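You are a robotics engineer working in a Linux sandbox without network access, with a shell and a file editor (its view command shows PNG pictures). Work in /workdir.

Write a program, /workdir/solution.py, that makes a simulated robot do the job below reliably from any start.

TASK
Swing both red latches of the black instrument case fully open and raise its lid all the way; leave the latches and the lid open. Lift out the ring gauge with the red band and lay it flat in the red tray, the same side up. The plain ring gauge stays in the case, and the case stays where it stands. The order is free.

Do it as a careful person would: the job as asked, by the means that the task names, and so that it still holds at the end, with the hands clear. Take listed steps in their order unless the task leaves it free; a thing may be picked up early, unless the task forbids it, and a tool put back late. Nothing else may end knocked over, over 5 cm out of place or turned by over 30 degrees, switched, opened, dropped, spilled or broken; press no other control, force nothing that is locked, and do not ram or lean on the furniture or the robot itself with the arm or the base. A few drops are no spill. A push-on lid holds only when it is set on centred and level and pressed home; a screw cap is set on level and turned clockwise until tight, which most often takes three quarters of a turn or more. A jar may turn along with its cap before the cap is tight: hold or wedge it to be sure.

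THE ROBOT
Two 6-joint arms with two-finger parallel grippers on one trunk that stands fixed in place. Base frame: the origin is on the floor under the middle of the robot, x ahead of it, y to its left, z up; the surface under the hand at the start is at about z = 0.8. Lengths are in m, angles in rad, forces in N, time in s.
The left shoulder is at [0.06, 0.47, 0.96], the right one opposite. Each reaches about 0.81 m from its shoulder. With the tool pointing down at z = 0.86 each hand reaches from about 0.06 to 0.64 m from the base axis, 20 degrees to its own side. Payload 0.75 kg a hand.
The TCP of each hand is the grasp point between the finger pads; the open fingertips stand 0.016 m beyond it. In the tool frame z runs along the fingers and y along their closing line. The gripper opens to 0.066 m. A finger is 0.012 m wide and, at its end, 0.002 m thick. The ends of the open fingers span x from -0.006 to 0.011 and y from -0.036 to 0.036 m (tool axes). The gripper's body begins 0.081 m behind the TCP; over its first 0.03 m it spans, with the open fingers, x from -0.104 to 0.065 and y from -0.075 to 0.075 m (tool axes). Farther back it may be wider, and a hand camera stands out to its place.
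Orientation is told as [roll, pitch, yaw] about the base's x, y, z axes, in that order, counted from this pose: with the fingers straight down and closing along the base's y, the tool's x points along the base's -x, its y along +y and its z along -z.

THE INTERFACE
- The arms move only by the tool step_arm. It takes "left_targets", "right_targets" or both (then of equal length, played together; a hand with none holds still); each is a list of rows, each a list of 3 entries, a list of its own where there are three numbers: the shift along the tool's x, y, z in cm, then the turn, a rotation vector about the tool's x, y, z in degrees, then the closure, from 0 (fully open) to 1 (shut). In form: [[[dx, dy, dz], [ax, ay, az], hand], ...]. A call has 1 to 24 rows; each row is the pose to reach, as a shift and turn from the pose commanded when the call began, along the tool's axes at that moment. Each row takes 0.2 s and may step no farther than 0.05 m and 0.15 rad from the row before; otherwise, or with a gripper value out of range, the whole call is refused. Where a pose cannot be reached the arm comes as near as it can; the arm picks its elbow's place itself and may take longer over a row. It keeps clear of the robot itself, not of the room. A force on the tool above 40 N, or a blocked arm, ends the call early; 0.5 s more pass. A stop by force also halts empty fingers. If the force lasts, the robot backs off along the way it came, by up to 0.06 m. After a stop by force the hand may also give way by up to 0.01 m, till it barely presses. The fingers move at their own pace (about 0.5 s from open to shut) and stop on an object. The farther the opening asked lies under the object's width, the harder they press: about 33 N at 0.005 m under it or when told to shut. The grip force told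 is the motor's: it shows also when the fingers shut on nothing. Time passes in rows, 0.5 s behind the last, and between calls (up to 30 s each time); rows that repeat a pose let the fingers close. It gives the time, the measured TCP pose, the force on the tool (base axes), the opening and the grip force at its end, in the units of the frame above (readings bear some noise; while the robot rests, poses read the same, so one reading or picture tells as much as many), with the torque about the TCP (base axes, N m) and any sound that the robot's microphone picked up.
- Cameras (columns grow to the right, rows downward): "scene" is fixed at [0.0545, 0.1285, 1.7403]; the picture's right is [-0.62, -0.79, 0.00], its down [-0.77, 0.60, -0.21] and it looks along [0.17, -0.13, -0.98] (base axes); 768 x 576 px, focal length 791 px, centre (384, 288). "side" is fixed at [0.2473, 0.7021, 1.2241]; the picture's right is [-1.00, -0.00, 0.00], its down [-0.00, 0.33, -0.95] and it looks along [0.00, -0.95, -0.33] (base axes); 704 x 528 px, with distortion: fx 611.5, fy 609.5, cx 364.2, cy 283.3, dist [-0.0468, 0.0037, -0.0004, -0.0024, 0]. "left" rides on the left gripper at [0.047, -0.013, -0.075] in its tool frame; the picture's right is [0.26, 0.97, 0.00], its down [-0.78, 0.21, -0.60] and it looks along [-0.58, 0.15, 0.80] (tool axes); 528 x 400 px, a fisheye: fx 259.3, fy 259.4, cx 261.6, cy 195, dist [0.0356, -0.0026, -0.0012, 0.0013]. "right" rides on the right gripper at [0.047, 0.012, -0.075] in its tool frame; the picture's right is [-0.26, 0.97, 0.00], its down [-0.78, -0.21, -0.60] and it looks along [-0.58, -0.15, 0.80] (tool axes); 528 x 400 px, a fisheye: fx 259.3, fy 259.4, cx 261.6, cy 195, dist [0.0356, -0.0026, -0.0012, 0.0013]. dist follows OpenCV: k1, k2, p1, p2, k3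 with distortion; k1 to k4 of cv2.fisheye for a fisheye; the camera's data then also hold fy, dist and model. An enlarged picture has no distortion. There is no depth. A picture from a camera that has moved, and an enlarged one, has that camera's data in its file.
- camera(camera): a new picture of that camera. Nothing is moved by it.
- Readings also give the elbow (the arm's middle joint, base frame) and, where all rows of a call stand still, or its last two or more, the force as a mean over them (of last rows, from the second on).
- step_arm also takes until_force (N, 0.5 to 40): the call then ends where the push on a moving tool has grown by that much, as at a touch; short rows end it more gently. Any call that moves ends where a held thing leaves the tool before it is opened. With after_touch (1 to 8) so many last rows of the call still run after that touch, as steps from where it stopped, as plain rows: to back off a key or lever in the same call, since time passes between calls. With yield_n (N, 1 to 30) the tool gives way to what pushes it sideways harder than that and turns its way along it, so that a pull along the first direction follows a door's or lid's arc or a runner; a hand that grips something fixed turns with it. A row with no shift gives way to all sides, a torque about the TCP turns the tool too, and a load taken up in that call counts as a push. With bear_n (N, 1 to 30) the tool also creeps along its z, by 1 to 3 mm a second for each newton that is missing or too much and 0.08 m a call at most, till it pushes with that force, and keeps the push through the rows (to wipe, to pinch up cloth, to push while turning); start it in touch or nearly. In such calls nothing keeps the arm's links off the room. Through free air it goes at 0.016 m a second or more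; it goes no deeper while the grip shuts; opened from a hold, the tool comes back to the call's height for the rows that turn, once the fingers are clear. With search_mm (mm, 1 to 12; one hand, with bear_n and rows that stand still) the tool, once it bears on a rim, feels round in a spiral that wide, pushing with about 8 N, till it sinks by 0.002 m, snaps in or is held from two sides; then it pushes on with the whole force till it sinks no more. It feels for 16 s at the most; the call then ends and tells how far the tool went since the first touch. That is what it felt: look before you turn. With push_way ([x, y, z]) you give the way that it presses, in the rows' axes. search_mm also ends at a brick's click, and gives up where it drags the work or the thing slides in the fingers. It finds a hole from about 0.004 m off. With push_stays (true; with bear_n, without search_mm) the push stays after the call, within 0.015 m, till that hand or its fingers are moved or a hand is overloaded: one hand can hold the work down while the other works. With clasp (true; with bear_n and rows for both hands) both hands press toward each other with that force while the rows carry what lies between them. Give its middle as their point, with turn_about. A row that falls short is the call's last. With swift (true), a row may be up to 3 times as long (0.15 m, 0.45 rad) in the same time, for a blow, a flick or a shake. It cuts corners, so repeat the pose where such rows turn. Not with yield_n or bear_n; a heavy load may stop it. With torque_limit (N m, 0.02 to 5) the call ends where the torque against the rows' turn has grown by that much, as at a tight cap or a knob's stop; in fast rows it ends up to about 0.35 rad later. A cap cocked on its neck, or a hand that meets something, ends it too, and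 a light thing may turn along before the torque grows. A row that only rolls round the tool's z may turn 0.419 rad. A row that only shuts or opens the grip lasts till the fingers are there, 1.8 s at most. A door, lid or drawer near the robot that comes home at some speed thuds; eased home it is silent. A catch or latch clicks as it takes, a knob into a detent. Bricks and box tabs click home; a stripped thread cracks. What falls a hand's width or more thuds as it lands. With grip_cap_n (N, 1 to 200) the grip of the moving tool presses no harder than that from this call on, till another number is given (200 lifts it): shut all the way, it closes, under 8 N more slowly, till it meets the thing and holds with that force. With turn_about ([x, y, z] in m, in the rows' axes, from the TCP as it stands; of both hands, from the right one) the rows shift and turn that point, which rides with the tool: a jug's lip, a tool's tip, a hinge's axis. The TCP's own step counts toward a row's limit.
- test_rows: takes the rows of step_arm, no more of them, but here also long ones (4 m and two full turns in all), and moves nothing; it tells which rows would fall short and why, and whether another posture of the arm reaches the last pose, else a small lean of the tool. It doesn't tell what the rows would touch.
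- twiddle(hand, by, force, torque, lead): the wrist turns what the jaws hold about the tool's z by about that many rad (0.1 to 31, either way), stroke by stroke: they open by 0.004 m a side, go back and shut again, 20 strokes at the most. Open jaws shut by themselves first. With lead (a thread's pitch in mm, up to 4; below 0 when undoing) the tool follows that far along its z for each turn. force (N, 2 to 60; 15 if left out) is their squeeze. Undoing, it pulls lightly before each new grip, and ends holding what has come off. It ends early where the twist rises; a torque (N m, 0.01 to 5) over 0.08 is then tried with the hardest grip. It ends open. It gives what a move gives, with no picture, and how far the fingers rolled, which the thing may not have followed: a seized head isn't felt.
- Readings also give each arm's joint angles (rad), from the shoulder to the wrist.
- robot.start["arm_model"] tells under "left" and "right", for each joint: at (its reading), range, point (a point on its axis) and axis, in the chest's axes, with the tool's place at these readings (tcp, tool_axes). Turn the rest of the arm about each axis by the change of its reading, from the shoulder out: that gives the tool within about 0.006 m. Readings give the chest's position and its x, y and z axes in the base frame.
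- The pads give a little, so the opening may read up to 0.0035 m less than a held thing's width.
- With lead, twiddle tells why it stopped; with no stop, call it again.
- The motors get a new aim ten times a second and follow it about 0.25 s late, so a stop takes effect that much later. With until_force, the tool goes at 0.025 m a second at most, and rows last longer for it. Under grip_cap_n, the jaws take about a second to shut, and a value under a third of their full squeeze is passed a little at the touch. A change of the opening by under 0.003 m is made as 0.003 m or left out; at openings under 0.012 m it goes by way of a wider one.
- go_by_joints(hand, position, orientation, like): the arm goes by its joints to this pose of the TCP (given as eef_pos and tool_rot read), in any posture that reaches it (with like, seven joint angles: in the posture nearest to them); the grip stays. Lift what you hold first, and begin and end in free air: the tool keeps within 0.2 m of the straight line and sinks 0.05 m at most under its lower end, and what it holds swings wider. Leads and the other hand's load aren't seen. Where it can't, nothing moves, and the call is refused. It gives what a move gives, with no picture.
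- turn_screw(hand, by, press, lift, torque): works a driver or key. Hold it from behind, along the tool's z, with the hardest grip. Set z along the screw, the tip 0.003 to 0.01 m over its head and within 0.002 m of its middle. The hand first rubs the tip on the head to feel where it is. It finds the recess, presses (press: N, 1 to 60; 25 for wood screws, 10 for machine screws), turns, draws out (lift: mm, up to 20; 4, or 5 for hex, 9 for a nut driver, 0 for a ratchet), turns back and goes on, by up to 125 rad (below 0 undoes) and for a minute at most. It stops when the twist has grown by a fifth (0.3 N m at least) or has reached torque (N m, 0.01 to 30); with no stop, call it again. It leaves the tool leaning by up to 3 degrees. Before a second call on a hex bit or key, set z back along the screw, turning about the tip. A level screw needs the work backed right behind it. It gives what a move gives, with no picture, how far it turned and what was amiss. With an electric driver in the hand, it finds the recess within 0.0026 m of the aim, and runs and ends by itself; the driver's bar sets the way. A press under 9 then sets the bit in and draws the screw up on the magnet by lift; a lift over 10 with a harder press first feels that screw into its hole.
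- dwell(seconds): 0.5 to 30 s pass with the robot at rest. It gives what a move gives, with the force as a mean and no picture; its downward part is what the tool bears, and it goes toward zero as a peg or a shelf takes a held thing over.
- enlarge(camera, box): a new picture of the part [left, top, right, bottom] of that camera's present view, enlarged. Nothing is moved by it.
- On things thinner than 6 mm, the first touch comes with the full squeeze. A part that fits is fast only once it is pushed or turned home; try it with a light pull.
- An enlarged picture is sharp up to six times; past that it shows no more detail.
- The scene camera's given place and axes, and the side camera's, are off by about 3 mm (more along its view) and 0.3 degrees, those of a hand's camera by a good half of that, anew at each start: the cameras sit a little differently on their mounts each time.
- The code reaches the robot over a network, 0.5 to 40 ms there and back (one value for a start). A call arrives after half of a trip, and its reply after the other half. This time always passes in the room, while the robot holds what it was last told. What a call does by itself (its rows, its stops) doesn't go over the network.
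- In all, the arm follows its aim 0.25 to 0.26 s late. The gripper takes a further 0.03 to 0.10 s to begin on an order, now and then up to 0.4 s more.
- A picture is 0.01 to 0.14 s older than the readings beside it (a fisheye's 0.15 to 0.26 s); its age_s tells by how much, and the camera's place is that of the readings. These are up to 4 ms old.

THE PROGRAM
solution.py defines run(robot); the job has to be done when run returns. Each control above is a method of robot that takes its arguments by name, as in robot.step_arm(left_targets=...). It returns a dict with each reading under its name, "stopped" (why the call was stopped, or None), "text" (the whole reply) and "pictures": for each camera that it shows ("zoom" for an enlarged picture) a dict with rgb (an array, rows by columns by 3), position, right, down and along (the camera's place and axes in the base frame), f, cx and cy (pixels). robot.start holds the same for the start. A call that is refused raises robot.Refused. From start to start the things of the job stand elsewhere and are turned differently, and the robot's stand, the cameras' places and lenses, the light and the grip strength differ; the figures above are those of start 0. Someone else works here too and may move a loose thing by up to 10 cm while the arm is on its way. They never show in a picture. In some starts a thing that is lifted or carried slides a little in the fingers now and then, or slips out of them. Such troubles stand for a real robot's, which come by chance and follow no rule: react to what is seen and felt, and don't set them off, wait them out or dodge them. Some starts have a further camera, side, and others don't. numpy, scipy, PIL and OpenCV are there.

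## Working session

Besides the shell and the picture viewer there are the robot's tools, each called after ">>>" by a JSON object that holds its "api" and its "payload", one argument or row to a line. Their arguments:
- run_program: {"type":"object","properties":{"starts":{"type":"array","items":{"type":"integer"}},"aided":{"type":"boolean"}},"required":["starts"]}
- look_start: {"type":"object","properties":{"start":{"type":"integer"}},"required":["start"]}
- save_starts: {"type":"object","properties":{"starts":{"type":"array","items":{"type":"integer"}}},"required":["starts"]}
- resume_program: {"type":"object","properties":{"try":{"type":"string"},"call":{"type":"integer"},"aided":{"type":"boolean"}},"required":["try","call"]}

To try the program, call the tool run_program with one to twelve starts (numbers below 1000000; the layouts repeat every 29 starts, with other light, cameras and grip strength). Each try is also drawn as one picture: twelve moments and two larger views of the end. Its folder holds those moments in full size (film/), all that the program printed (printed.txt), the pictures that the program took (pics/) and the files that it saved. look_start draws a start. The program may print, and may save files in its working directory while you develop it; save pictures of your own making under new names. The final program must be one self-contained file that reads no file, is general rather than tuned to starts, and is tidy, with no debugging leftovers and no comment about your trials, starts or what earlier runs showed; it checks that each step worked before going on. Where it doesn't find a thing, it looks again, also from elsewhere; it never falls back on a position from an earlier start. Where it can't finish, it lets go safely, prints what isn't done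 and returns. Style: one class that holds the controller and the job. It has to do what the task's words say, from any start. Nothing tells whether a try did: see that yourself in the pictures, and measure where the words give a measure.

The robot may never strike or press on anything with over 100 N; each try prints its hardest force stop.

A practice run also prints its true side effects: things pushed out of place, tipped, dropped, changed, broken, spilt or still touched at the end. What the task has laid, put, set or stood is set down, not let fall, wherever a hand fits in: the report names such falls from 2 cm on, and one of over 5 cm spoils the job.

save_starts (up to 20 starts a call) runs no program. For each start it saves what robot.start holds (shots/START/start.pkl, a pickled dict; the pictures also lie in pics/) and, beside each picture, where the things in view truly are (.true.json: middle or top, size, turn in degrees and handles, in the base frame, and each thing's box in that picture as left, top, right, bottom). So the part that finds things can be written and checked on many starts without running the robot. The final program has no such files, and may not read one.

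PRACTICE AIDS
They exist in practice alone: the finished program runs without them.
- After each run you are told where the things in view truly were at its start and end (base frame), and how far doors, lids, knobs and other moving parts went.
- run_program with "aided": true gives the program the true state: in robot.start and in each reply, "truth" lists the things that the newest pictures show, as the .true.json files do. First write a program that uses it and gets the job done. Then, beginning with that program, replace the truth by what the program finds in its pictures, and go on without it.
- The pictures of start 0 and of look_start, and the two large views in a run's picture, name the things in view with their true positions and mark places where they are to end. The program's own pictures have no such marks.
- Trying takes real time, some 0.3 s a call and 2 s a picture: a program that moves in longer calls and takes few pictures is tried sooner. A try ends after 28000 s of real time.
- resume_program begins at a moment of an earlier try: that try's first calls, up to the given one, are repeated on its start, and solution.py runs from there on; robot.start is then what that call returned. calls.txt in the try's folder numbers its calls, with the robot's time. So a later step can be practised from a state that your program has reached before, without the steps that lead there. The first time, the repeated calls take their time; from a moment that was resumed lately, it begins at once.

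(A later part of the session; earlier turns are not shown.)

>>> {"api": "resume_program", "payload": {
  "try": "043_start109",
  "call": 125
}}

```text
start 109: the program ran to its end; ended at 182 s after 0 calls; force stops 0; side effects: none; picture: runs/044_start109/film.png
truly, at the start (base frame, m): left case latch middle [0.391, 0.131, 0.836], turned to 0.0 degrees (shut 0.0, open 80.0); right case latch middle [0.391, -0.053, 0.836], turned to 0.0 degrees (shut 0.0, open 80.0); instrument case lid middle [0.49, 0.039, 0.85], turned to -0.0 degrees (shut 0.0, open 100.0); scrap tray middle [0.456, -0.217, 0.812], turned 7.0 degrees; thread ring gauge middle [0.49, 0.089, 0.814], turned -88.0 degrees; instrument case middle [0.483, 0.039, 0.818], turned -90.0 degrees; plain impact blank middle [0.45, 0.355, 0.809], turned -86.0 degrees; projector lamp switch middle [0.585, -0.25, 0.86], turned to -0.0 degrees (shut 0.0, open 70.0)
truly, at the end (base frame, m): left case latch middle [0.384, 0.129, 0.817], turned to 80.0 degrees (shut 0.0, open 80.0); right case latch middle [0.385, -0.055, 0.817], turned to 80.0 degrees (shut 0.0, open 80.0); instrument case lid middle [0.617, 0.039, 0.923], turned to 100.0 degrees (shut 0.0, open 100.0); red-banded ring gauge middle [0.492, -0.014, 0.814], turned -90.0 degrees; scrap tray middle [0.456, -0.217, 0.812], turned 7.0 degrees; instrument case middle [0.49, 0.038, 0.818], turned -90.0 degrees; thread ring gauge middle [0.497, 0.088, 0.814], turned -88.0 degrees; middle window bench drawer middle [0.541, 0.1, 0.666], slid to 0.0 (shut 0.0, open 0.38); projector lamp switch middle [0.585, -0.25, 0.86], turned to -0.0 degrees (shut 0.0, open 70.0); notching machine wheel middle [0.76, 0.054, 0.923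], turned to 0.0 degrees (shut 0.0, open 720.0); projector focus dial middle [0.585, -0.33, 0.86], turned to -0.0 degrees (shut 0.0, open 200.0); plain impact blank middle [0.49, 0.355, 0.809], turned -87.0 degrees; plain impact blank middle [0.53, 0.355, 0.809], turned -88.0 degrees; notched impact bar middle [0.45, 0.445, 0.809], turned -89.0 degrees; plain impact blank middle [0.45, 0.355, 0.809], turned -86.0 degrees; notching machine clamp lever middle [0.74, 0.235, 1.023], turned to 0.0 degrees (shut 0.0, open 70.0)
truly, parts that move: left case latch turns from 0 (shut) to 80 (open) degrees: 0 at the start, 0 to 80 on the way, 80 at the end; right case latch turns from 0 (shut) to 80 (open) degrees: 0 at the start, 0 to 80 on the way, 80 at the end; instrument case lid turns from 0 (shut) to 100 (open) degrees: -0 at the start, -0 to 100 on the way, 100 at the end; projector lamp switch turns from 0 (shut) to 70 (open) degrees: -0 at the start, -0 to -0 on the way, -0 at the end; projector focus dial turns from 0 (shut) to 200 (open) degrees: -0 at the start, -0 to -0 on the way, -0 at the end; middle window bench drawer slides from 0 (shut) to 380 (open) mm: 0 at the start, 0 to 0 on the way, 0 at the end; notching machine wheel turns from 0 (shut) to 720 (open) degrees: 0 at the start, 0 to 0 on the way, 0 at the end; right window bench top drawer slides from 0 (shut) to 380 (open) mm: 0 at the start, 0 to 0 on the way, 0 at the end
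stopped in row 8 (right hand): the held thing left the tool; the commanded pose is now the measured one
```

```bash
cd /workdir && cp dev/old/final_v10.py solution.py && cmp solution.py runs/043_start109/solution.py && python3 -c "import solution" && echo "restored, same as the file tried"; grep -n 'open(\|truth\|pickle\|print(' solution.py
```

```text
restored, same as the file tried
1212:            print(f"Stopped: {trouble}")
1216:        print("Not done: " + ", ".join(self.undone) if self.undone else "The job is done.")
```

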